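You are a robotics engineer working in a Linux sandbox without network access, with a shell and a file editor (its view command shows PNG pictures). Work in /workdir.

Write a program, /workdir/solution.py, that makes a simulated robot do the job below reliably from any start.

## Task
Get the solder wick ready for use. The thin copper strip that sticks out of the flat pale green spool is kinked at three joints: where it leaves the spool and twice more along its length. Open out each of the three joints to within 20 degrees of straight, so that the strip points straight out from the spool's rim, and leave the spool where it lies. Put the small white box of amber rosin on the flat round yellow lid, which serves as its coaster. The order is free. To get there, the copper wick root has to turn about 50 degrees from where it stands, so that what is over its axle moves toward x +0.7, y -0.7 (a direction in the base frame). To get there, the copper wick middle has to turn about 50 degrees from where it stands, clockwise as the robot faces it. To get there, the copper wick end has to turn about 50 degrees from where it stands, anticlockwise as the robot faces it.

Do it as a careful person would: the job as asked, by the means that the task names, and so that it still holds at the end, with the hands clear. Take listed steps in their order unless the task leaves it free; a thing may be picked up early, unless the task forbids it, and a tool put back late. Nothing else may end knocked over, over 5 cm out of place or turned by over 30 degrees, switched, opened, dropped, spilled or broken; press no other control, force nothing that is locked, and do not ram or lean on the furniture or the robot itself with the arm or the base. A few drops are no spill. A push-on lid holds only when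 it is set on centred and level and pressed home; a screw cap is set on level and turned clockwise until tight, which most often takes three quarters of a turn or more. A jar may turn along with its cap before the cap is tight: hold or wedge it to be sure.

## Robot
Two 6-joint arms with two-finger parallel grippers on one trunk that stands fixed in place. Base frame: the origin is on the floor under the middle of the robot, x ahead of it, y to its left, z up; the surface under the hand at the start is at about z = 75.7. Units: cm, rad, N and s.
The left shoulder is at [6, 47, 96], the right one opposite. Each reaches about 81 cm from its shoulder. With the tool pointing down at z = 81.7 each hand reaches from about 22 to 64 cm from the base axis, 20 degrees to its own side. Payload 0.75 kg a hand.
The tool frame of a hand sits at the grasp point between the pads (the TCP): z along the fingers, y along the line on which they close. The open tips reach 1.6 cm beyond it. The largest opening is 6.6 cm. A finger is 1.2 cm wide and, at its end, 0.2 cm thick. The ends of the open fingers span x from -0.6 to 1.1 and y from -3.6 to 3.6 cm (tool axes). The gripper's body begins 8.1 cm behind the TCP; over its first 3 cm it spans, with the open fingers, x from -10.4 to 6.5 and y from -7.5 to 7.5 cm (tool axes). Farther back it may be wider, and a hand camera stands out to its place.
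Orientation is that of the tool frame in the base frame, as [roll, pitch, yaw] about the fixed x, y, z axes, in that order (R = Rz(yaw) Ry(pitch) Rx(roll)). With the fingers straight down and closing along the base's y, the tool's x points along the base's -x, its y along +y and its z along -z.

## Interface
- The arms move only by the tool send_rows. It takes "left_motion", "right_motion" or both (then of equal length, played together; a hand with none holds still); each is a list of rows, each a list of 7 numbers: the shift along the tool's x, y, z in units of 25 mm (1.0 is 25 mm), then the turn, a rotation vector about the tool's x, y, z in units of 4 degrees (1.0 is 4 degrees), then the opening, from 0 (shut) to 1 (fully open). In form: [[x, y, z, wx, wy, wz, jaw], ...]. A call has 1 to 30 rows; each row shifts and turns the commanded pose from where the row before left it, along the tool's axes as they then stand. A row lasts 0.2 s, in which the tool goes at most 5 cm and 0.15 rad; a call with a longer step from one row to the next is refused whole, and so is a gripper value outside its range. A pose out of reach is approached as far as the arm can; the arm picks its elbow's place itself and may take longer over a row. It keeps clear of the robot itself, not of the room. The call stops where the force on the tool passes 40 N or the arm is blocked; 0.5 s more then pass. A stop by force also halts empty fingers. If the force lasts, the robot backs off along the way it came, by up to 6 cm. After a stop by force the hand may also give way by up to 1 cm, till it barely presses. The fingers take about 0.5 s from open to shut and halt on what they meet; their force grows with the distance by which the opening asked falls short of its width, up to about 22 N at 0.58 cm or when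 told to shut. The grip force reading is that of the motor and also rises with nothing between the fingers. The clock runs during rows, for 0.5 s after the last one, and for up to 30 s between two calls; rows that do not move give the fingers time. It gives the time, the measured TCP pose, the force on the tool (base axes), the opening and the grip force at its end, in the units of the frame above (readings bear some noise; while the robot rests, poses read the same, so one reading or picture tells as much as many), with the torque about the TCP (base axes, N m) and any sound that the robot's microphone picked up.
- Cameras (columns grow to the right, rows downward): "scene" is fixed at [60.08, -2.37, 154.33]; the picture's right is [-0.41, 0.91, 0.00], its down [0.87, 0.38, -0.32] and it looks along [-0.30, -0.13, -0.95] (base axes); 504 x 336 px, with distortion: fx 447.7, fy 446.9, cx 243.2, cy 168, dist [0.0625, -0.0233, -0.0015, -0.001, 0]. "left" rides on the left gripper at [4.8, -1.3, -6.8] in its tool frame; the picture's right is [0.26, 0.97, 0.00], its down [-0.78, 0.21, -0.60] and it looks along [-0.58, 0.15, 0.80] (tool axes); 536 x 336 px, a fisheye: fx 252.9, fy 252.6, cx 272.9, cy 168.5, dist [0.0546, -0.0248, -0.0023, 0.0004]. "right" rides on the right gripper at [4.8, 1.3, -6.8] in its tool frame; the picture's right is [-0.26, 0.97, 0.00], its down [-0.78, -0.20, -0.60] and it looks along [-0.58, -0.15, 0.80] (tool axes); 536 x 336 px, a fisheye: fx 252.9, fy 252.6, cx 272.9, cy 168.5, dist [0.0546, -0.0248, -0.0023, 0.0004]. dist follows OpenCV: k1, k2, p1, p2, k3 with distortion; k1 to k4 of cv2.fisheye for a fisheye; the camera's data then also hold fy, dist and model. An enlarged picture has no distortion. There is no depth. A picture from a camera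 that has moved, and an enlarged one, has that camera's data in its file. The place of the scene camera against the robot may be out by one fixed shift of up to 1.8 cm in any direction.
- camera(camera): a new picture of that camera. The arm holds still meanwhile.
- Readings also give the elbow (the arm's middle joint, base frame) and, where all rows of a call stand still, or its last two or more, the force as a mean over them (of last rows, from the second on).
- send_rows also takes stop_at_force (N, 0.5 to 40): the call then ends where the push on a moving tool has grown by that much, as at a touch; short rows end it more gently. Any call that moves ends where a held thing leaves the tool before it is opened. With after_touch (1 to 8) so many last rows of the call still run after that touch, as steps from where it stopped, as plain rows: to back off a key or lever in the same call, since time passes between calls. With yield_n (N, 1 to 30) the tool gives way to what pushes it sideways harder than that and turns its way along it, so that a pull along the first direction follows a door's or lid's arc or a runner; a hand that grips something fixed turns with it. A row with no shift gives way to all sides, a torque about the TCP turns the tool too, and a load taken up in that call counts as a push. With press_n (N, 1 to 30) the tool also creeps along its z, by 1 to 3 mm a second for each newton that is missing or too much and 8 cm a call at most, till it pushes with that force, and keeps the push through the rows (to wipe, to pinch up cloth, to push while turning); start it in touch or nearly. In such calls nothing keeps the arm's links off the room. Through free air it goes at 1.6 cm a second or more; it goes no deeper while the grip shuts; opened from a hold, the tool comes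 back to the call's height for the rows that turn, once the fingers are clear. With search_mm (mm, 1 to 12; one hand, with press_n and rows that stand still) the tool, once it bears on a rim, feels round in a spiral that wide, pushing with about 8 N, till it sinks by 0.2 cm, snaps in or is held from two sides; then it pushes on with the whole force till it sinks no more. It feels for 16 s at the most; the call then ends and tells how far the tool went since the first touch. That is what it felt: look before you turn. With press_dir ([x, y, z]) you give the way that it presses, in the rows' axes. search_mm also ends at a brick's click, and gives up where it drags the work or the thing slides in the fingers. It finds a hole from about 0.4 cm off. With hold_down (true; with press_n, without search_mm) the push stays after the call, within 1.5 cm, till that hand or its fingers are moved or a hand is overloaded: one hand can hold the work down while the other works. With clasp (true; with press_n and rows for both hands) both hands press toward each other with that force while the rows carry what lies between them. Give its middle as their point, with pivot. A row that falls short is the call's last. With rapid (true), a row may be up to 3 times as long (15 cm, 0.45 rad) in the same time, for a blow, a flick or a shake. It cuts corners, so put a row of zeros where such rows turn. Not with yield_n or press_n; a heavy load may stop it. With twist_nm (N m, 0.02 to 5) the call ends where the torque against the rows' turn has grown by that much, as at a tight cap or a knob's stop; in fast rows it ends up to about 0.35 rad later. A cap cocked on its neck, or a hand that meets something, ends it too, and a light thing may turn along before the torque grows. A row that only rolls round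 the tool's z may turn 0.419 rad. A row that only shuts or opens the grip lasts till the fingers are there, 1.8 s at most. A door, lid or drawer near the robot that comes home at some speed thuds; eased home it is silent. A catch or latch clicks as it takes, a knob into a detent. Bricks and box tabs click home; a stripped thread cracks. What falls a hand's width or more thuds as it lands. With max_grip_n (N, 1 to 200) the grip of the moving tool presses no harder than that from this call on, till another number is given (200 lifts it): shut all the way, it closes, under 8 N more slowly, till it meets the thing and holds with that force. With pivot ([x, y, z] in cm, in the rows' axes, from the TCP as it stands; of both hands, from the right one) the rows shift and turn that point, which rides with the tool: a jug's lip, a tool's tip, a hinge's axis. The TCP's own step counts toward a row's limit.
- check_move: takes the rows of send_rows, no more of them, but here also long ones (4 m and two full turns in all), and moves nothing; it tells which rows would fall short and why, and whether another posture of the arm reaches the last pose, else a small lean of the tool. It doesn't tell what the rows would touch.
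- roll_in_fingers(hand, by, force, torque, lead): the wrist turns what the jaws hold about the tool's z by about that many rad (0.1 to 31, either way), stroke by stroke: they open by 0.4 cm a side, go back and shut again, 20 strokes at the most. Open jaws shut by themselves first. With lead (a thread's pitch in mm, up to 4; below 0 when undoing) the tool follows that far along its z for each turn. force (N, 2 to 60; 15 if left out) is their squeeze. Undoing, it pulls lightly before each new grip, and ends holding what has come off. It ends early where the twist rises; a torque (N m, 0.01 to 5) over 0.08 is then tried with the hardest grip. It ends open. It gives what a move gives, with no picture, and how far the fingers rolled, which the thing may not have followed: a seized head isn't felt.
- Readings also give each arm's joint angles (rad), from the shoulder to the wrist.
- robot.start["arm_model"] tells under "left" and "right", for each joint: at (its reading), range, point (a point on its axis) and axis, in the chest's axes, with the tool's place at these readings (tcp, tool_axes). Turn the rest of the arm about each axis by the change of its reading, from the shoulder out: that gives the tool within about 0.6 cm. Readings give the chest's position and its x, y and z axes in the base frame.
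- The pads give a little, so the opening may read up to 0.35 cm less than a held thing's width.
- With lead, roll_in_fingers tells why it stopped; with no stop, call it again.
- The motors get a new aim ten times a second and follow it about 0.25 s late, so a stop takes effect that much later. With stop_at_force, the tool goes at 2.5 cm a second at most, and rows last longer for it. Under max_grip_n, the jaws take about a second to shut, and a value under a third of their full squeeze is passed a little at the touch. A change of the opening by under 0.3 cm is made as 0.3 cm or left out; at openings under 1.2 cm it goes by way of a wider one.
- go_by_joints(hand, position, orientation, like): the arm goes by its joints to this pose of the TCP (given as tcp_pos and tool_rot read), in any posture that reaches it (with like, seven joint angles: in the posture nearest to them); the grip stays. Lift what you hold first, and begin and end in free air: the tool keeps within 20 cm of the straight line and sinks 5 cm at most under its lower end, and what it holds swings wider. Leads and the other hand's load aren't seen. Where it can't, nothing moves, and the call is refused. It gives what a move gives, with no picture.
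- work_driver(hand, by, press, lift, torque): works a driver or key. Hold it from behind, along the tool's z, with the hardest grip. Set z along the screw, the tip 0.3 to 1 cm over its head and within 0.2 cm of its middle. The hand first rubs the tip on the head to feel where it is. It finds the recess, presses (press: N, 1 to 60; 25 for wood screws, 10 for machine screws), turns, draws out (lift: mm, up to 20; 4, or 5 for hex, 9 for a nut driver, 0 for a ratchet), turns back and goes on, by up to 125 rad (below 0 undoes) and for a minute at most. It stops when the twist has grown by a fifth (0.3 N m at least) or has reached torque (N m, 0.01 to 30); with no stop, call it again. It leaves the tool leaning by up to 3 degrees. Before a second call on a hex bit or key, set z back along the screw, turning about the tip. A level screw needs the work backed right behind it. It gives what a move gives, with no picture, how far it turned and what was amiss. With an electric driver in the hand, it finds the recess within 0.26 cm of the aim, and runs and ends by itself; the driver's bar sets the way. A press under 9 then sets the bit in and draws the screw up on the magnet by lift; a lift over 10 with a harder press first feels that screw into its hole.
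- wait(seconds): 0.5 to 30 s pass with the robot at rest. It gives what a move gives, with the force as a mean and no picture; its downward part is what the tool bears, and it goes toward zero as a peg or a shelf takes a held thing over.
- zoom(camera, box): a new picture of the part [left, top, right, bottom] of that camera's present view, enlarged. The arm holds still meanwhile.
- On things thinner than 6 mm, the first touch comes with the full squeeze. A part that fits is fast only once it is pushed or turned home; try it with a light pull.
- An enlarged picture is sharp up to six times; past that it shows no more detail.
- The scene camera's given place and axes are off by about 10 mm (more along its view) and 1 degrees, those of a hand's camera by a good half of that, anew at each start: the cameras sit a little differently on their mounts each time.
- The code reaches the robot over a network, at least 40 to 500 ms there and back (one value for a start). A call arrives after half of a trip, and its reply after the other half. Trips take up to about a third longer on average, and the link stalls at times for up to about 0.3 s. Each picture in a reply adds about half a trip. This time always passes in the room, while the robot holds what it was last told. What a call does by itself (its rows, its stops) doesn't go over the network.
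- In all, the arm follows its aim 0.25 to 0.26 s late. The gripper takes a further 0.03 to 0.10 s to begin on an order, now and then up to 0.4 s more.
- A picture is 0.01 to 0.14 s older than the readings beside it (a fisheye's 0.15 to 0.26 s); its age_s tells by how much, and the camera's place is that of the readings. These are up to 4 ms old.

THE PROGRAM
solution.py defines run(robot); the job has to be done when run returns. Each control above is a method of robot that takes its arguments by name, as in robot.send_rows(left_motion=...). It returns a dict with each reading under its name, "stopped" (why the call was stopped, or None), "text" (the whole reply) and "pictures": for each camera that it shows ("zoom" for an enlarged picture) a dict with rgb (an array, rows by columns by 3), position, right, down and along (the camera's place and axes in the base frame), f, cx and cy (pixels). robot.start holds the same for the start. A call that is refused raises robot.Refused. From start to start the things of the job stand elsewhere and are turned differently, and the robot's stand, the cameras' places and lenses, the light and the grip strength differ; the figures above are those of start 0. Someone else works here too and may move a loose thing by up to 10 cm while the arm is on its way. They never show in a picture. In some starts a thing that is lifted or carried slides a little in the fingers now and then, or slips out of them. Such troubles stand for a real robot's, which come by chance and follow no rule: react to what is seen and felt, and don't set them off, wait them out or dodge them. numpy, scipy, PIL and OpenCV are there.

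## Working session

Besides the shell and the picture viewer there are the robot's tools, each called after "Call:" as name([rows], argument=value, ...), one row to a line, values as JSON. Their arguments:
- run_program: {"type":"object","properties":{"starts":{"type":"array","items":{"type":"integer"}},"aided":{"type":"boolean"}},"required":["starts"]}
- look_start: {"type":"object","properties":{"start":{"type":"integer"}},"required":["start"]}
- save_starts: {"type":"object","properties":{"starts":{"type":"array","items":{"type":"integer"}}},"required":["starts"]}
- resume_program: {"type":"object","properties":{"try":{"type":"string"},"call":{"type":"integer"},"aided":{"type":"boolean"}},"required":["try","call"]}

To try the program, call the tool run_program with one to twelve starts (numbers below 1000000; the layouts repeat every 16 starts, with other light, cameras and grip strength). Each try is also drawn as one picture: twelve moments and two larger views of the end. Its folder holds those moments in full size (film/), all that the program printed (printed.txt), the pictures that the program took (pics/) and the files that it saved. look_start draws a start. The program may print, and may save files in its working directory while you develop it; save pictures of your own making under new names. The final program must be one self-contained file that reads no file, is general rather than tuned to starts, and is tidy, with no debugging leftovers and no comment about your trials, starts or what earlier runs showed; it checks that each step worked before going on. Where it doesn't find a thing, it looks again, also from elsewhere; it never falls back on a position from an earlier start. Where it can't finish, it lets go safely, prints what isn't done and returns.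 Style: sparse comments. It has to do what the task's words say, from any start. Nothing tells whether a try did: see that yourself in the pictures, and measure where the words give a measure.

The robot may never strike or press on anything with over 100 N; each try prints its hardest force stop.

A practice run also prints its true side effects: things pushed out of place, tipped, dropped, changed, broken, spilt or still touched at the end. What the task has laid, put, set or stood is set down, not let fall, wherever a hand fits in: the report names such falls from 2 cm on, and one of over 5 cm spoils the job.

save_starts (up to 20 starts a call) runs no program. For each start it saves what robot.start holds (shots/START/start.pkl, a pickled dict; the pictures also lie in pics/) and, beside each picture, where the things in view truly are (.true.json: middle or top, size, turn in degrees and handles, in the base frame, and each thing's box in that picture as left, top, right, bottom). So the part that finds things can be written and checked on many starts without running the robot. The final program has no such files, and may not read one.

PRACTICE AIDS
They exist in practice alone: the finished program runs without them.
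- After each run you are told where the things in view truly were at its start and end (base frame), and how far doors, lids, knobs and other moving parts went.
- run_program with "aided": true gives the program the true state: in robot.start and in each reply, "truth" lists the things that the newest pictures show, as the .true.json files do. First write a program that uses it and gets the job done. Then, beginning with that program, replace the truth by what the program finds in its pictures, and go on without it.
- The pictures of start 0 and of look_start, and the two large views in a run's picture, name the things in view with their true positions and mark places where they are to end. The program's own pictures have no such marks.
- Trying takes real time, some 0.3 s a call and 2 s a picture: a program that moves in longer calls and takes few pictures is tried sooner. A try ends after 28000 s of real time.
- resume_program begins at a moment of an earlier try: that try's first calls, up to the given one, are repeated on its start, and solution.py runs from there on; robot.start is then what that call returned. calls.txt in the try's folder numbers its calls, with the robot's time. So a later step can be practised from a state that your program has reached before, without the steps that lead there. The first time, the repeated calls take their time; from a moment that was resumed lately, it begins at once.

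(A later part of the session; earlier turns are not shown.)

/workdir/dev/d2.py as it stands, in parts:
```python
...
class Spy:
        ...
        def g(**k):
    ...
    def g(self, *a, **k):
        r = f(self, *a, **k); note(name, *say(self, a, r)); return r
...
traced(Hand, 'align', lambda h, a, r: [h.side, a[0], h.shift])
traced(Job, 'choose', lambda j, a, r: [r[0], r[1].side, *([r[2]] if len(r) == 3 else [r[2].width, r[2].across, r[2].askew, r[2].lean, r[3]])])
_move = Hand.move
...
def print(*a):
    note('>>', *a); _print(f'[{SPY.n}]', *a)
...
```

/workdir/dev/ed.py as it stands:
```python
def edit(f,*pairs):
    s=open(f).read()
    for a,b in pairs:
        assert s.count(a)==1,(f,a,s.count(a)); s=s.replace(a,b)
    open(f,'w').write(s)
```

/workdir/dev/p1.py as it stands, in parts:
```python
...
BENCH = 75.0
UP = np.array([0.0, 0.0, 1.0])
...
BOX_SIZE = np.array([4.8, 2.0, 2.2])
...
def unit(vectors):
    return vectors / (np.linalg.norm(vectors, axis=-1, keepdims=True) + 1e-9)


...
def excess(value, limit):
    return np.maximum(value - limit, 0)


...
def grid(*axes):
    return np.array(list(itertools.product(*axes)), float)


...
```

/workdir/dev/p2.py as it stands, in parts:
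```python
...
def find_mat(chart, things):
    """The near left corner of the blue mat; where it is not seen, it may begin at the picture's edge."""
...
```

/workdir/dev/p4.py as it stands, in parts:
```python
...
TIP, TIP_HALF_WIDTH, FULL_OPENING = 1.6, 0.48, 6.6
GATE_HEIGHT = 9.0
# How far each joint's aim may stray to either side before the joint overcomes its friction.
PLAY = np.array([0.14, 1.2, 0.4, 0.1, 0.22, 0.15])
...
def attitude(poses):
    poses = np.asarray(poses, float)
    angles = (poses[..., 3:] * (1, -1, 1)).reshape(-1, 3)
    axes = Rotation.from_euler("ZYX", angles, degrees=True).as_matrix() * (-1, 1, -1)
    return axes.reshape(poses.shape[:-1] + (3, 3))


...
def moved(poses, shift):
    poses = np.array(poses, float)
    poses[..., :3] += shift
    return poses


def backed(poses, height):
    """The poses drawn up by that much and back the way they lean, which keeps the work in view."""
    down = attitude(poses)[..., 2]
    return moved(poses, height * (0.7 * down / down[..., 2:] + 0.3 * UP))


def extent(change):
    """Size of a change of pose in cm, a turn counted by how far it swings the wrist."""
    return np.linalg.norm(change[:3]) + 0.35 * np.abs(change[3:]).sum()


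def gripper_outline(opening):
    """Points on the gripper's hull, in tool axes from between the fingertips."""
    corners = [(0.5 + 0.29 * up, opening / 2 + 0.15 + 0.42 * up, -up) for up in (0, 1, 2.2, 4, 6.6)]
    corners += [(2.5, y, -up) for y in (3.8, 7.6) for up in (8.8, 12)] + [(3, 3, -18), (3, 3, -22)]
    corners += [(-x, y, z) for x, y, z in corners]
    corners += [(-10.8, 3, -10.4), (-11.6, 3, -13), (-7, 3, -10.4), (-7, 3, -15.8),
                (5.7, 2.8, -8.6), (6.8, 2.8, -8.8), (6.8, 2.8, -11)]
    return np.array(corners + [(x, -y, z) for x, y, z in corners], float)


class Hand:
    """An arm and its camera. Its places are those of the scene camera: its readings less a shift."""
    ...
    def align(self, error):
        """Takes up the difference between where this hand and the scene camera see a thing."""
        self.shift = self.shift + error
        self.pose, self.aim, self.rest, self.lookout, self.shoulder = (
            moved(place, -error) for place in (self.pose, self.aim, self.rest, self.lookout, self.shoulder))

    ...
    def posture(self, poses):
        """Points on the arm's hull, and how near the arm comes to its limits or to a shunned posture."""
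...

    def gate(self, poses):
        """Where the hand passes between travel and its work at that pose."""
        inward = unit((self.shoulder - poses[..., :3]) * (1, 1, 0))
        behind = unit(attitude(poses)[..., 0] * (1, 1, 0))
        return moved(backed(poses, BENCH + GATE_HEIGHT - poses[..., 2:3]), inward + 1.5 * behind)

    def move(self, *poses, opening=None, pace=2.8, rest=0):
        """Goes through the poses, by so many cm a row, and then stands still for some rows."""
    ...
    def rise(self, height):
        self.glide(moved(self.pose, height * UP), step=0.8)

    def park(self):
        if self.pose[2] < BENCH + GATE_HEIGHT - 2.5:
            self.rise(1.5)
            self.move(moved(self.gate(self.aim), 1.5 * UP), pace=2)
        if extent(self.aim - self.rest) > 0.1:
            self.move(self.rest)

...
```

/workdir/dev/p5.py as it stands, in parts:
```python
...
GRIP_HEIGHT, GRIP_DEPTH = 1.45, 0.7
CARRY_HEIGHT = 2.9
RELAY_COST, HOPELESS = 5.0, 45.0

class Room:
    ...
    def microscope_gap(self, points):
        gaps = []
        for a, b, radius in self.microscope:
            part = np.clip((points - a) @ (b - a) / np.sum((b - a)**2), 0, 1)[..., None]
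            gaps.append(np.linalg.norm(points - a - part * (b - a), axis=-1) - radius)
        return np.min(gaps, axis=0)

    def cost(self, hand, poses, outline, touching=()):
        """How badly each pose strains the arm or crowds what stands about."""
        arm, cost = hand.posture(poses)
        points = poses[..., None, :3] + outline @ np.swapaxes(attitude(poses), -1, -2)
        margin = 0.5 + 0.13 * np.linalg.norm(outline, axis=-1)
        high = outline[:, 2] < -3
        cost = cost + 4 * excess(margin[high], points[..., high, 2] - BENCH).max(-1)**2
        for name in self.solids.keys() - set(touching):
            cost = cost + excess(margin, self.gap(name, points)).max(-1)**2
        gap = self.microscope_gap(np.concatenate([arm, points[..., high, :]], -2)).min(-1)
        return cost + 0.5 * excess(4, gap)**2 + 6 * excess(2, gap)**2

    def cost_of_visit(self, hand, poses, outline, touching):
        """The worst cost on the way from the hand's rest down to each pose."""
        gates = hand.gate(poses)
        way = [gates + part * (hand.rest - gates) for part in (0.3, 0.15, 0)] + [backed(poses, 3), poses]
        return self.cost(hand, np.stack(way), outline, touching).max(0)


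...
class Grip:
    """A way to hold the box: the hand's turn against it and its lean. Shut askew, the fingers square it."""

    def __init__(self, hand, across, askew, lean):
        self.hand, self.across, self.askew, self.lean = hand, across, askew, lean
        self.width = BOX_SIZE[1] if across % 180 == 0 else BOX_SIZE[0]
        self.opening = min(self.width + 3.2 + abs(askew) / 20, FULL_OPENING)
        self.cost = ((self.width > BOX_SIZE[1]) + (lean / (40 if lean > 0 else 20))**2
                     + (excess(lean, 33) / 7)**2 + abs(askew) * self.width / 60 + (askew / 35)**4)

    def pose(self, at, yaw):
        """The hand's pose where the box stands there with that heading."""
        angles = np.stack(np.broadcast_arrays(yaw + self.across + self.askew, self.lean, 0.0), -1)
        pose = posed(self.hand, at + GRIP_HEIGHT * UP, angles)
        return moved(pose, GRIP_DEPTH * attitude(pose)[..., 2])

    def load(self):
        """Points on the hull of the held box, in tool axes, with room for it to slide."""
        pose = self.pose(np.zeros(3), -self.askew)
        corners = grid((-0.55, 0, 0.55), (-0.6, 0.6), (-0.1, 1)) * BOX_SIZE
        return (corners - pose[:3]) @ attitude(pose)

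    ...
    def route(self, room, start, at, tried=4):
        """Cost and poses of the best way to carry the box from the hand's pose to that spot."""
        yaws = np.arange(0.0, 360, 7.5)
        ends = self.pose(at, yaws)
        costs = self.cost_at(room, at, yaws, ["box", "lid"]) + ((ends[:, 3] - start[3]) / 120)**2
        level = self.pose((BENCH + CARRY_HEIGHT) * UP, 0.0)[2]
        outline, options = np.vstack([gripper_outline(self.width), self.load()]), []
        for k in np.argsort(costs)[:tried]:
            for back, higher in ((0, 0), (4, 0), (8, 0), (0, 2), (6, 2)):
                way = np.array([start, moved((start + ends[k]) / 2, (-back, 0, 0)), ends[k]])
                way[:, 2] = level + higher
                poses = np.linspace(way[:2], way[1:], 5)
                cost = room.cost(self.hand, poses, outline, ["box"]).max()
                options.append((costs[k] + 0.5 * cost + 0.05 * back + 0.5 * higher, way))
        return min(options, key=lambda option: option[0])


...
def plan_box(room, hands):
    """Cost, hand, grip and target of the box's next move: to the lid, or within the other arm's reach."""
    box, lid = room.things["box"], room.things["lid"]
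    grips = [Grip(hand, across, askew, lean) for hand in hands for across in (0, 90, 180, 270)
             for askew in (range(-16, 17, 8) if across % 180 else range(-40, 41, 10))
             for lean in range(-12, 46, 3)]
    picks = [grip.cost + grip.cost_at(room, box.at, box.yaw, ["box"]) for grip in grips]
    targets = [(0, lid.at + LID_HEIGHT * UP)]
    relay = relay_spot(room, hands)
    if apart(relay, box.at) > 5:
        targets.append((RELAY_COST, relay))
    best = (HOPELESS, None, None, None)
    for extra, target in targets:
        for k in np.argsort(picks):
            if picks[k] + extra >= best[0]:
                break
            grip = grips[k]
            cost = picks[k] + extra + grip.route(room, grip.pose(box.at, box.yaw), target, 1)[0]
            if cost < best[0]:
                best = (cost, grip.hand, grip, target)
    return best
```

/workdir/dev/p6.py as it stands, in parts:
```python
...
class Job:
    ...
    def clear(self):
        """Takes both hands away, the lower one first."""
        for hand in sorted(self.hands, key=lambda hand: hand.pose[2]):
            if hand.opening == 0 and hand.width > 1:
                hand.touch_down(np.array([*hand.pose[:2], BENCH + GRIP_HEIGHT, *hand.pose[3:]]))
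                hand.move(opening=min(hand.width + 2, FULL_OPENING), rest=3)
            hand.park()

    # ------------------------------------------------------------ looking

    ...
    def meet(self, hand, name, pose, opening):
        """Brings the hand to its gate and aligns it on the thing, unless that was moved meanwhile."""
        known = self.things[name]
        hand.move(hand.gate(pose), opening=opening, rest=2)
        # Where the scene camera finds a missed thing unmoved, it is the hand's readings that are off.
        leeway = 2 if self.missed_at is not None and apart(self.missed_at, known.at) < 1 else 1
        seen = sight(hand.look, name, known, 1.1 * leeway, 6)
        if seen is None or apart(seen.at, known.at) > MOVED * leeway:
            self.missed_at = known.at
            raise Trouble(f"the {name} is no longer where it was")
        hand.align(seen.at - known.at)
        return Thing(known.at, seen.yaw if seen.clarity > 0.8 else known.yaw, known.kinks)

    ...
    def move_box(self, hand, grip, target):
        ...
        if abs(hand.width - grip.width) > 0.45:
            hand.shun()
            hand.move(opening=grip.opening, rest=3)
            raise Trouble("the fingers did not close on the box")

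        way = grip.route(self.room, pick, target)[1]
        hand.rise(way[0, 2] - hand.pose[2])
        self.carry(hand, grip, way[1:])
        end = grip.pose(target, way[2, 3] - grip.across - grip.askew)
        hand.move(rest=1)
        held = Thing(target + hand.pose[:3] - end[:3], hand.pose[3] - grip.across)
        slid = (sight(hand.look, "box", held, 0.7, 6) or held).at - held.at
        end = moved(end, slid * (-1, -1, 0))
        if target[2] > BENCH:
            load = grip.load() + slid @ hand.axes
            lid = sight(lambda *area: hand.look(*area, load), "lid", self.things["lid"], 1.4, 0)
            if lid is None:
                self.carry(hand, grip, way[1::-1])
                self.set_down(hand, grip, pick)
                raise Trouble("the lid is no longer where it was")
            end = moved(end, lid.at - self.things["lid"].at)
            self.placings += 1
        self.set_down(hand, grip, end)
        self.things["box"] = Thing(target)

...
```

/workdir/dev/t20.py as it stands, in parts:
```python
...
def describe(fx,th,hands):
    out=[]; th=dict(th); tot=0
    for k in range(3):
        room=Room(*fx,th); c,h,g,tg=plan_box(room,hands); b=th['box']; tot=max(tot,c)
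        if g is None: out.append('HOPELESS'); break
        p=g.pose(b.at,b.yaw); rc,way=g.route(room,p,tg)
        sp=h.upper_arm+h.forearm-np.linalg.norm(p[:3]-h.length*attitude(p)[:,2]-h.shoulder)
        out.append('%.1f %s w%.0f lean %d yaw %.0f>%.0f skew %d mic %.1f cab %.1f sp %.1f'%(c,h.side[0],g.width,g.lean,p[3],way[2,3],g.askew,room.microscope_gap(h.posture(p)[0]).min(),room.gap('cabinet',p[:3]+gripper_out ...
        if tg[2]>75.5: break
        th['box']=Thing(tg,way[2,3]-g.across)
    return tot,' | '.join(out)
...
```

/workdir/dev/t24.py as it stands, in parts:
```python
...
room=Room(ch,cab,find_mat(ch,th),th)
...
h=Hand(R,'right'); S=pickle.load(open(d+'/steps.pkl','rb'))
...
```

```bash
cd /workdir; cp dev/solution_dev_024.py solution.py; python3 - <<'E'
import cv2,numpy as np,glob
fs=sorted(glob.glob('/workdir/runs/026_start144/pics/*.png'))[-2:]
a=[cv2.imread(f) for f in fs]
a=[cv2.resize(i,(int(560*i.shape[1]/i.shape[0]),560)) for i in a]
cv2.imwrite('/tmp/a.png',np.hstack(a))
E
```

```text
(no output)
```

View /tmp/a.png

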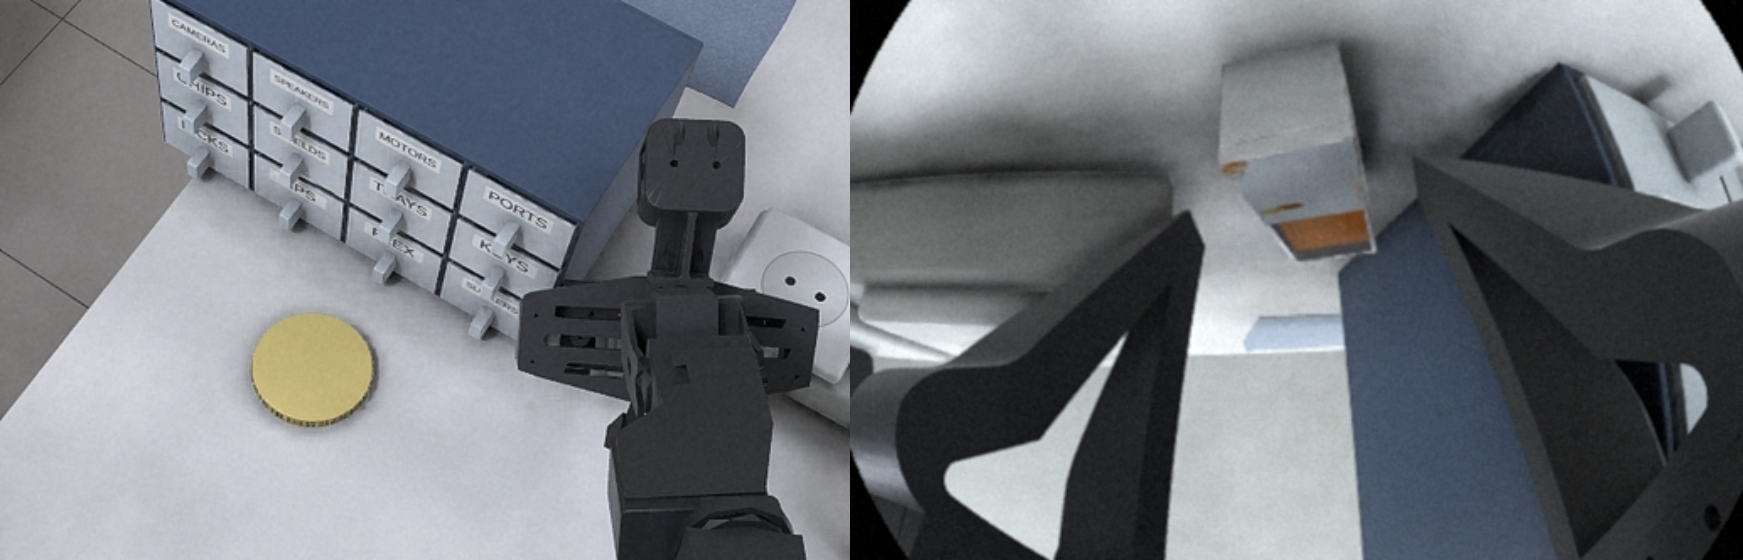

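```bash
cd /workdir/dev; for i in 1 2 3 4 5 6; do cp p$i.py /tmp/p${i}_024.py; done; cat ed.py; python3 - <<'E'
from ed import edit
edit('p4.py',
('for up in (0, 1, 2.2, 4, 6.6)]','for up in np.linspace(0, 6.6, 7)]'),
('''        if self.pose[2] < BENCH + GATE_HEIGHT - 2.5:
            self.rise(1.5)
            self.move(moved(self.gate(self.aim), 1.5 * UP), pace=2)
        if extent''','''        if extent'''),
('''    def gate(self, poses):
        """Where the hand passes between travel and its work at that pose."""
        inward = unit((self.shoulder - poses[..., :3]) * (1, 1, 0))
        behind = unit(attitude(poses)[..., 0] * (1, 1, 0))
        return moved(backed(poses, BENCH + GATE_HEIGHT - poses[..., 2:3]), inward + 1.5 * behind)

''',''),
('''def extent(change):''','''def behind(poses):
    """The level direction toward the camera's side of the hand."""
    return unit(attitude(poses)[..., 0] * (1, 1, 0))


def extent(change):'''),
('GATE_HEIGHT = 9.0\n',''),
)
edit('p5.py',
('CARRY_HEIGHT = 2.9\n','CARRY_HEIGHT, GATE_HEIGHT = 2.9, 9.0\n'),
('''        for name in self.solids.keys() - set(touching):
            cost = cost + excess(margin, self.gap(name, points)).max(-1)**2
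''','''        for name in self.solids.keys() - set(touching):
            gap = self.gap(name, points)
            cost = cost + excess(margin, gap).max(-1)**2 + 8 * (name == "cabinet") * excess(1, gap.min(-1))**2
'''),
('''        return cost + 0.5 * excess(4, gap)**2 + 6 * excess(2, gap)**2
''','''        return cost + 0.5 * excess(4, gap)**2 + 12 * excess(2.2, gap)**2

    def gate(self, hand, poses):
        """Where the hand passes between travel and its work at each pose, swung clear of the microscope."""
        inward = unit((hand.shoulder - poses[..., :3]) * (1, 1, 0))
        gates = moved(backed(poses, BENCH + GATE_HEIGHT - poses[..., 2:3]), inward + 1.5 * behind(poses))
        lack = np.clip(4 - self.microscope_gap(hand.posture(gates)[0]).min(-1), 0, 3)
        return moved(gates, 1.5 * lack[..., None] * np.cross(inward, UP))
'''),
('''        gates = hand.gate(poses)
        way = [gates + part * (hand.rest - gates) for part in (0.3, 0.15, 0)] + [backed(poses, 3), poses]
''','''        gates = self.gate(hand, poses)
        way = [gates + part * (hand.rest - gates) for part in (0.3, 0.15, 0)]
        way += [backed(poses, height) for height in (4.5, 2, 0)]
'''),
('''    """A way to hold the box: the hand's turn against it and its lean. Shut askew, the fingers square it."""

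    def __init__(self, hand, across, askew, lean):
        self.hand, self.across, self.askew, self.lean = hand, across, askew, lean
''','''    """A way to hold the box: the hand's turn against it and its lean. Shut askew, the fingers square it.

    For tight places, the fingers open less and take the box by its nearer end.
    """

    def __init__(self, hand, across, askew, tight, lean):
        self.hand, self.across, self.askew, self.tight, self.lean = hand, across, askew, tight, lean
'''),
('min(self.width + 3.2 + abs(askew) / 20, FULL_OPENING)','min(self.width + (1.9 if tight else 3.2) + abs(askew) / 20, FULL_OPENING)'),
('((self.width > BOX_SIZE[1]) + (lean','((self.width > BOX_SIZE[1]) + 1.5 * tight + (lean'),
('return moved(pose, GRIP_DEPTH * attitude(pose)[..., 2])','return moved(pose, GRIP_DEPTH * attitude(pose)[..., 2] + 1.2 * self.tight * behind(pose))'),
('grid((-0.55, 0, 0.55), (-0.6, 0.6), (-0.1, 1))','grid(np.linspace(-0.55, 0.55, 5), (-0.6, 0.6), (-0.1, 1))'),
('''            for back, higher in ((0, 0), (4, 0), (8, 0), (0, 2), (6, 2)):
                way = np.array([start, moved((start + ends[k]) / 2, (-back, 0, 0)), ends[k]])
                way[:, 2] = level + higher
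                poses = np.linspace(way[:2], way[1:], 5)
                cost = room.cost(self.hand, poses, outline, ["box"]).max()
                options.append((costs[k] + 0.5 * cost + 0.05 * back + 0.5 * higher, way))
''','''            for back, higher in grid((0, 3, 6, 9, 12), (0, 2)):
                way = np.array([start, start, ends[k], ends[k]])
                way[1:3, 0] = np.minimum(way[1:3, 0], way[:, 0].max() - back)
                way[:, 2] = level + higher
                poses = np.linspace(way[:-1], way[1:], 12)
                along = room.cost(self.hand, poses, outline, ["box"]).mean(0)
                lengths = [extent(leg) for leg in np.diff(way, axis=0)]
                options.append((costs[k] + (0.2 * along + 0.01) @ lengths + 0.5 * higher, way))
'''),
('''    grips = [Grip(hand, across, askew, lean) for hand in hands for across in (0, 90, 180, 270)
             for askew in (range(-16, 17, 8) if across % 180 else range(-40, 41, 10))
             for lean in range(-12, 46, 3)]
''','''    holds = [*grid((0, 180), range(-40, 41, 10), [False]), *grid((0, 180), range(-20, 21, 10), [True]),
             *grid((90, 270), range(-16, 17, 8), [False])]
    grips = [Grip(hand, *hold, lean) for hand in hands for hold in holds for lean in range(-12, 46, 3)]
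'''),
)
edit('p6.py',
('''rest=3)
            hand.park()
''','''rest=3)
            if hand.pose[2] < BENCH + GATE_HEIGHT - 2.5 and self.room:
                hand.rise(1.5)
                hand.move(self.room.gate(hand, hand.pose) + (0, 0, 1.5, 0, 0, 0), pace=2)
            hand.park()
'''),
('hand.move(hand.gate(pose), opening','hand.move(self.room.gate(hand, pose), opening'),
('way[2, 3] - grip.across','way[-1, 3] - grip.across'),
('way[1::-1]','way[-2::-1]'),
)
edit('d2.py',('r[2].askew, r[2].lean','r[2].askew, "tight" * int(r[2].tight), r[2].lean'))
edit('t20.py',("""g.lean,p[3],way[2,3],g.askew,room.microscope_gap(h.posture(p)[0]).min(),""","""g.lean,p[3],way[-1,3],g.askew,room.microscope_gap(h.posture(np.vstack([np.linspace(h.rest,room.gate(h,p),20),np.linspace(room.gate(h,p),backed(p,4.5),4),np.linspace(p,backed(p,4.5),4)]))[0]).min(),"""),
("""        if tg[2]>75.5""","""        W=np.linspace(way[:-1],way[1:],25); O=np.vstack([gripper_outline(g.width),g.load()])
        out[-1]+=' %s back %.0f way cab %.1f mic %.1f rc %.1f'%('T'*int(g.tight),way[:,0].max()-way[1:3,0].max(),room.gap('cabinet',W[...,None,:3]+O@np.swapaxes(attitude(W),-1,-2)).min(),room.microscope_gap(h.posture(W)[0]).min(),rc)
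        if tg[2]>75.5"""),('way[2,3]-g.across','way[-1,3]-g.across'))
E
cat > t25.py <<'E'
from t24 import *
from t20 import describe
h.align(np.array([-0.01,-1.12,0.81])); t=time.time()
print(describe((ch,cab,find_mat(ch,th)),th,[Hand(R,'left'),h]),time.time()-t)
E
python3 t25.py
```

```text
def edit(f,*pairs):
    s=open(f).read()
    for a,b in pairs:
        assert s.count(a)==1,(f,a,s.count(a)); s=s.replace(a,b)
    open(f,'w').write(s)
[-46.   -10.5   18.5   43.25]
(np.float64(8.465515021035108), '8.5 r w2 lean 33 yaw 28>30 skew 0 mic 2.7 cab 0.6 sp 4.5 T back 9 way cab 1.3 mic 3.4 rc 1.0') 1.9592349529266357
```

```bash
cd /workdir/dev; python3 - <<'E'
from ed import edit
edit('p6.py',('hand.move(self.room.gate(hand, hand.pose) + (0, 0, 1.5, 0, 0, 0), pace=2)','hand.move(moved(self.room.gate(hand, hand.aim), 1.5 * UP), pace=2)'))
E
export OMP_NUM_THREADS=1; (python3 t20.py "range(0,16,2)" 9 > /tmp/c0.txt &  python3 t20.py "range(1,16,2)" 9 > /tmp/c1.txt; wait); cat /tmp/c0.txt /tmp/c1.txt | cut -c1-260
```

```text
Still running in the background as job /tmp/bash_jobs.1000/6a3e913c2b7b (pid 6415).
```

```bash
cat /tmp/c0.txt /tmp/c1.txt | sed 's/np.float64//; s/way cab/wc/g' | cut -c1-230
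```

```text
0 as is 1.9 r w2 lean 33 yaw 7>40 skew -20 mic 4.0 cab 2.9 sp 10.3  back 3 wc 2.3 mic 4.4 rc 0.4 cab front 7.0 mat [-13.25 -19.83]
     [ 69. -15.] 27 25.3 r w2 lean 33 yaw 47>50 skew 20 mic 1.2 cab 0.5 sp 1.8 T back 12 wc 1.1 mic 1.9 rc 6.1
     [ 65. -14.] 27 16.7 r w2 lean 33 yaw 37>40 skew 10 mic 2.6 cab 0.5 sp 5.3 T back 9 wc 0.4 mic 3.3 rc 6.6
   costs [ 1  1  2  2  2  3  3  3  3  3  3  4  4  4  4  5  5  6 17 25]
2 as is 4.2 l w5 lean 36 yaw -45>-52 skew 8 mic 43.5 cab 1.4 sp 4.8  back 0 wc 1.8 mic 43.4 rc 0.2 cab front 6.8 mat [-12.5 -20.5]
     [57. -4.] -143 9.7 l w5 lean 45 yaw -53>-60 skew 0 mic 36.8 cab 4.1 sp 2.7  back 0 wc 1.6 mic 36.7 rc 1.6
     [60. -1.] -143 9.4 l w5 lean 45 yaw -53>-60 skew 0 mic 39.7 cab 1.6 sp 2.4  back 0 wc 1.6 mic 39.6 rc 1.9
     [63. -4.] -143 16.7 r w2 lean 45 yaw 17>-5 skew -20 mic 1.9 cab 4.9 sp 2.8  back 0 wc 5.4 mic 2.4 rc 3.8 | 1.0 l w2 lean 33 yaw -5>-8 skew 0 mic 29.1 cab 18.0 sp 4.9  back 0 wc 3.5 mic 29.1 rc 0.3
     [64. -0.] -143 19.0 r w2 lean 45 yaw 27>28 skew -10 mic 1.7 cab 3.6 sp 1.8 T back 3 wc 1.3 mic 2.7 rc 2.6 | 0.9 l w2 lean 33 yaw 28>15 skew 0 mic 35.2 cab 16.5 sp 10.5  back 0 wc 3.4 mic 35.6 rc 0.2
     [67. -1.] -143 HOPELESS
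   costs [ 2  2  2  2  3  3  9 10 17 19 45]
4 as is 1.2 r w2 lean 33 yaw -48>0 skew 0 mic 7.9 cab 8.2 sp 9.0  back 0 wc 3.8 mic 10.9 rc 0.5 cab front 7.0 mat [-12.72 -19.75]
     [ 57. -14.] -48 10.6 r w5 lean 33 yaw 26>21 skew -16 mic 4.3 cab 0.5 sp 11.1  back 0 wc 0.8 mic 6.4 rc 0.2
   costs [ 1  1  1  1  1  1  1  1  1  1  1  1  2  2  2  3  3 11]
6 as is 4.6 l w2 lean 36 yaw -59>-60 skew 0 mic 41.2 cab 6.7 sp 2.8 T back 3 wc 2.1 mic 41.2 rc 0.7 cab front 7.2 mat [-13.25 -20.25]
     [59. -7.] -59 10.3 r w5 lean 39 yaw 23>44 skew -8 mic 2.9 cab 1.2 sp 6.2  back 3 wc 0.4 mic 4.1 rc 1.9
     [ 59. -12.] -59 9.4 r w2 lean 42 yaw -19>33 skew 40 mic 5.1 cab 0.6 sp 3.9  back 9 wc 2.3 mic 6.8 rc 1.5
   costs [ 1  1  1  1  2  4  4  4  4  4  4  4  5  5  5  5  6  9 10]
8 as is 4.4 r w5 lean 39 yaw 12>15 skew -8 mic 7.0 cab 1.5 sp 9.0  back 0 wc 2.2 mic 8.5 rc 0.1 cab front 7.2 mat [-13.75 -20.  ]
     [ 64. -17.] 110 11.6 r w5 lean 33 yaw 36>38 skew 16 mic 2.6 cab 0.4 sp 6.4  back 6 wc 0.9 mic 3.1 rc 1.1
   costs [ 2  2  2  2  3  3  3  3  4  9 12]
10 as is 6.0 r w2 lean 30 yaw -34>-0 skew 0 mic 3.9 cab 9.1 sp 12.5  back 0 wc 9.7 mic 3.8 rc 0.4 | 1.9 l w2 lean 36 yaw -0>-38 skew 0 mic 41.2 cab 17.2 sp 7.8  back 3 wc 2.4 mic 41.2 rc 1.0 cab front 5.8 mat [-13.25 -20.25]
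     [ 56. -24.] 146 11.5 r w2 lean 39 yaw -44>-2 skew -10 mic 3.3 cab 4.8 sp 8.6  back 6 wc 5.4 mic 2.6 rc 1.1 | 1.9 l w2 lean 36 yaw -3>-38 skew 0 mic 42.2 cab 17.1 sp 8.7  back 3 wc 2.4 mic 42.2 rc 0.9
     [ 59. -23.] 146 9.4 r w2 lean 45 yaw -34>30 skew 0 mic 4.1 cab 3.7 sp 8.1 T back 6 wc 1.9 mic 3.4 rc 3.1
   costs [ 5  5  6  6  6  6  6  6  7  7  8  8  9 12]
12 as is 1.5 r w2 lean 33 yaw -67>-8 skew 0 mic 10.9 cab 8.4 sp 9.4  back 0 wc 3.1 mic 11.5 rc 0.7 cab front 6.4 mat [-13.25 -20.5 ]
   costs [1 1 2 2 2 2 2 2 2 2 2 2 2 2 2 2 2 3 4]
14 as is 1.2 l w2 lean 33 yaw 11>-3 skew -10 mic 30.3 cab 11.3 sp 5.7  back 0 wc 3.3 mic 30.5 rc 0.2 cab front 6.5 mat [-13.   -20.25]
   costs [1 1 1 1 1 2 2 2 3 3 3 3 5 5 6]
1 as is 1.8 r w2 lean 36 yaw 11>38 skew 0 mic 5.7 cab 2.6 sp 6.8  back 3 wc 3.1 mic 5.9 rc 0.5 cab front 6.8 mat [-12.5 -20. ]
     [ 63. -14.] 11 21.2 r w2 lean 39 yaw 1>20 skew -10 mic 2.8 cab -0.3 sp 6.5 T back 6 wc 0.3 mic 3.0 rc 1.3
   costs [ 2  2  2  2  3 21]
3 as is 2.0 l w5 lean 33 yaw -57>-45 skew 0 mic 37.8 cab 14.5 sp 8.6  back 0 wc 2.7 mic 37.8 rc 0.3 cab front 6.9 mat [-12.5  -19.75]
   costs [1 1 1 1 1 2 2 2 2 2 2 2 3 4 4 5 5 6 6]
5 as is 2.3 r w5 lean 36 yaw -16>8 skew 0 mic 6.1 cab 2.5 sp 10.4  back 0 wc 2.1 mic 5.7 rc 0.3 cab front 5.5 mat [-13.   -19.75]
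     [ 65. -20.] 74 HOPELESS
     [ 67. -18.] 74 HOPELESS
   costs [ 2  2  2  2  3  3  3  4  5  7 45 45]
7 as is 4.9 r w5 lean 33 yaw -57>15 skew 0 mic 3.5 cab 1.2 sp 6.9  back 3 wc 1.2 mic 3.1 rc 1.6 cab front 6.9 mat [-12.75 -20.  ]
     [ 60. -22.] 33 HOPELESS
     [ 63. -19.] 33 HOPELESS
     [ 59. -18.] 33 34.6 r w2 lean 45 yaw -7>5 skew -40 mic 1.7 cab -0.4 sp 11.2  back 9 wc 1.0 mic 1.7 rc 6.0
     [ 57. -16.] 33 21.4 r w2 lean 45 yaw 3>8 skew -30 mic 2.0 cab -0.1 sp 13.3  back 3 wc 1.4 mic 1.8 rc 3.1
   costs [ 3  3  3  3  3  3  5 21 35 45 45]
9 as is 1.7 l w5 lean 30 yaw -16>-8 skew 0 mic 33.4 cab 3.0 sp 6.7  back 0 wc 3.9 mic 33.4 rc 0.1 cab front 7.2 mat [-13.   -20.25]
     [52. -8.] -106 9.1 l w5 lean 45 yaw -32>-8 skew -16 mic 28.9 cab 2.9 sp 2.7  back 3 wc 3.0 mic 28.8 rc 0.9
   costs [2 4 5 6 9]
11 as is 4.4 r w5 lean 39 yaw 11>37 skew -8 mic 3.7 cab 5.7 sp 11.4  back 3 wc 4.2 mic 3.6 rc 1.0 cab front 7.2 mat [-12.1  -20.25]
     [ 61. -17.] -71 9.2 r w2 lean 42 yaw -31>32 skew 40 mic 4.6 cab 1.2 sp 3.7  back 3 wc 1.2 mic 5.4 rc 1.5
     [ 63. -12.] -71 15.0 r w5 lean 45 yaw 11>22 skew -8 mic 1.8 cab 0.2 sp 7.1  back 3 wc 0.9 mic 2.4 rc 2.4
   costs [ 1  1  2  4  4  4  4  5  5  5  6  7  9 15]
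13 as is 10.4 r w2 lean 42 yaw -31>42 skew -40 mic 4.1 cab 4.3 sp 4.6  back 6 wc 3.4 mic 3.5 rc 4.4 cab front 7.0 mat [-13.25 -20.75]
     [ 64. -14.] -171 35.9 r w2 lean 45 yaw -11>10 skew -20 mic 1.1 cab -0.3 sp 5.0 T back 0 wc 0.5 mic 1.7 rc 6.3 | 0.9 l w2 lean 33 yaw 10>-15 skew 0 mic 39.1 cab 14.3 sp 9.6  back 3 wc 3.6 mic 39.1 rc 0.3
     [ 67. -12.] -171 HOPELESS
     [ 63. -11.] -171 13.4 r w2 lean 45 yaw -11>32 skew -20 mic 3.2 cab 0.4 sp 3.3 T back 9 wc 1.5 mic 3.3 rc 2.0
     [ 51. -18.] -171 11.1 r w5 lean 33 yaw -65>23 skew 16 mic 3.7 cab 7.0 sp 4.2  back 0 wc 7.1 mic 3.2 rc 1.8 | 1.1 l w2 lean 30 yaw -67>-52 skew 0 mic 48.6 cab 12.3 sp 13.8  back 3 wc 1.6 mic 47.1 rc 0.4
     [ 54. -20.] -171 16.9 r w5 lean 42 yaw -65>38 skew 16 mic 4.3 cab 4.5 sp 3.2  back 6 wc 3.9 mic 3.3 rc 5.5
   costs [ 6  6  6  6  7  7  7  8 11 13 17 36 45]
15 as is 4.8 l w2 lean 39 yaw 4>2 skew -20 mic 30.8 cab 1.4 sp 8.2  back 3 wc 0.7 mic 30.9 rc 0.2 cab front 6.8 mat [-13.   -20.75]
     [55. -2.] -156 9.4 l w2 lean 45 yaw -16>-2 skew -40 mic 26.5 cab 0.7 sp 3.5  back 3 wc 1.8 mic 26.3 rc 0.4
     [60.  1.] -156 HOPELESS
   costs [ 2  2  4  5  9 45]
```

```bash
cd /workdir/dev; cat t19.py | head -20; python3 t19.py | tail -40
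```

```text
import pickle,glob,numpy as np,sys
np.set_printoptions(precision=1, suppress=True, linewidth=200)
for d in sorted(glob.glob('/workdir/runs/0[1-9]*_start*')):
    if int(d.split('/')[-1][:3])<int(sys.argv[1]): continue
    try: L=pickle.load(open(d+'/log.pkl','rb'))
    except: continue
    sc=lambda n:[(l['n'],l['result']) for l in L if l['name']==n and l['pivot'] is None and l['result']]
    for name in ('box','lid','spool'):
        b=sc(name)
        for (n0,a),(n1,c) in zip(b,b[1:]):
            if np.linalg.norm((c['at']-a['at'])[:2])>1.5 and c['at'][2]<75.5: print(d.split('/')[-1],name,n0,n1,a['at'][:2],'->',c['at'][:2],'d',(c['at']-a['at'])[:2],'%.1f'%np.linalg.norm((c['at']-a['at'])[:2]),'yaw %.0f'%(c['yaw']-a['yaw']),'lid',sc('lid')[0][1]['at'][:2],'spool',sc('spool')[0][1]['at'][:2])Traceback (most recent call last):
  File "/workdir/dev/t19.py", line 4, in <module>
    if int(d.split('/')[-1][:3])<int(sys.argv[1]): continue
                                     ~~~~~~~~^^^
IndexError: list index out of range
```

```bash
cd /workdir/dev; python3 t19.py 14 | tail -40
```

```text
016_start100 box 6 81 [ 47.8 -16.2] -> [ 54.4 -17.3] d [ 6.6 -1.1] 6.7 yaw -14 lid [54.1 -5. ] spool [ 37.8 -10.9]
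016_start101 box 352 373 [ 58.1 -20.4] -> [ 50.2 -22.1] d [-7.9 -1.7] 8.1 yaw -15 lid [56.4 -6.1] spool [ 47.5 -11.7]
016_start102 box 6 91 [49.6 -9.1] -> [ 52.2 -17.6] d [ 2.5 -8.5] 8.9 yaw 2 lid [54.2  4.3] spool [42.1 -5.9]
016_start105 spool 4 122 [42.4  4.9] -> [40.3  6.9] d [-2.1  2. ] 2.9 yaw -1 lid [51.3 11. ] spool [42.4  4.9]
017_start101 box 170 190 [ 57.8 -20.8] -> [ 52.1 -26.1] d [-5.8 -5.3] 7.8 yaw 1 lid [56.4 -6.1] spool [ 47.5 -11.7]
017_start101 lid 104 169 [56.4 -6.1] -> [ 56.9 -10.2] d [ 0.5 -4.2] 4.2 yaw 0 lid [56.4 -6.1] spool [ 47.5 -11.7]
017_start101 lid 189 266 [ 56.9 -10.2] -> [ 55.6 -14.5] d [-1.3 -4.2] 4.5 yaw 0 lid [56.4 -6.1] spool [ 47.5 -11.7]
017_start106 box 108 128 [ 50.8 -20.1] -> [ 47.8 -13. ] d [-3.   7.1] 7.7 yaw 2 lid [59.9  3.4] spool [48.  -6.1]
017_start107 box 118 137 [53.1 -8.8] -> [ 49.9 -16.7] d [-3.2 -7.9] 8.5 yaw -2 lid [53.5  4.2] spool [41.7 -5.2]
017_start110 box 6 109 [49.3  3.4] -> [52.9 -2.3] d [ 3.6 -5.8] 6.8 yaw -8 lid [58.8  9.5] spool [43.2  3.4]
017_start111 box 99 118 [52.5  8.9] -> [54. -1.] d [ 1.5 -9.9] 10.0 yaw 2 lid [49.6 16.2] spool [41.9  9.9]
020_start115 box 96 120 [40.3 -5.5] -> [ 43.1 -12.7] d [ 2.8 -7.2] 7.7 yaw -2 lid [53.1  5. ] spool [46.2 -0.8]
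022_start118 box 6 96 [48.3 -8.1] -> [51.3 -1.6] d [3.  6.5] 7.2 yaw 14 lid [52.6  5.1] spool [40.8 -5. ]
022_start122 box 116 132 [ 49.3 -20.9] -> [ 43.8 -14. ] d [-5.6  7. ] 8.9 yaw -0 lid [58.7  2. ] spool [46.8 -7.1]
022_start122 box 132 194 [ 43.8 -14. ] -> [41.6 -1.8] d [-2.1 12.1] 12.3 yaw 29 lid [58.7  2. ] spool [46.8 -7.1]
022_start125 box 6 100 [ 57.  -16.1] -> [ 54.8 -16.5] d [-2.3 -0.3] 2.3 yaw 180 lid [56.2  2.7] spool [47.3 -3.1]
022_start125 box 116 131 [ 54.7 -16.5] -> [ 57.  -16.1] d [2.3 0.3] 2.3 yaw -180 lid [56.2  2.7] spool [47.3 -3.1]
022_start125 box 131 194 [ 57.  -16.1] -> [46.1  2.8] d [-10.9  18.9] 21.8 yaw 3 lid [56.2  2.7] spool [47.3 -3.1]
023_start133 box 95 110 [ 56.4 -21.8] -> [ 54.1 -15.5] d [-2.3  6.3] 6.7 yaw -12 lid [54.7 -6.5] spool [ 45.6 -12.7]
024_start144 box 117 133 [ 60.1 -17.3] -> [ 67.1 -14.6] d [7.  2.7] 7.5 yaw 1 lid [55.   0.3] spool [ 42.8 -10.3]
```

```bash
cd /workdir/dev; ./mk.sh p1.py p2.py p3.py p4.py p5.py p6.py d2.py; cat rs.py
```

```text
1257 /workdir/solution.py
import sys,re,glob,pickle,numpy as np
np.set_printoptions(precision=1, suppress=True, linewidth=200)
for d in sorted(glob.glob(f'/workdir/runs/{sys.argv[1]}*_start*'),key=lambda d:(d.split('/')[-1][:3],int(d.split('start')[-1]))):
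    try: L=pickle.load(open(d+'/log.pkl','rb')); T=open(d+'/trace.txt').read().splitlines()
    except Exception as e: print(d,e); continue
    sc=lambda n:[l['result'] for l in L if l['name']==n and l['pivot'] is None and l['result']]
    sp,lid,box=sc('spool'),sc('lid'),sc('box')
    k=[l['result'] for l in L if l['name']=='spool' and l['pivot'] is not None and l['result'] and l['doubt']<1]
    al=[np.hypot(*map(float,re.findall(r'-?\d+\.\d*',t.split('[')[1])[:2])) for t in T if ' align ' in t]
    print(d.split('/')[-1],'spool %.1f/%.0f lid %.1f off %.1f'%(np.linalg.norm(sp[-1]['at']-sp[0]['at']),sp[-1]['yaw']-sp[0]['yaw'],np.linalg.norm(lid[-1]['at']-lid[0]['at']),np.linalg.norm((box[-1]['at']-lid[-1]['at'])[:2])),
      'kinks',k[-1]['kinks'].round(0) if k else None,'looks',len(k),'touch',sum('touch_down' in t for t in T),'align',np.array(al),'F %.0f'%np.linalg.norm(list(map(float,re.findall(r'-?\d+\.\d*',T[-1].split('[')[1].split(']')[0])))),'spare',T[-1].split()[-1],'NONE',sum('NONE' in t for t in T))
```

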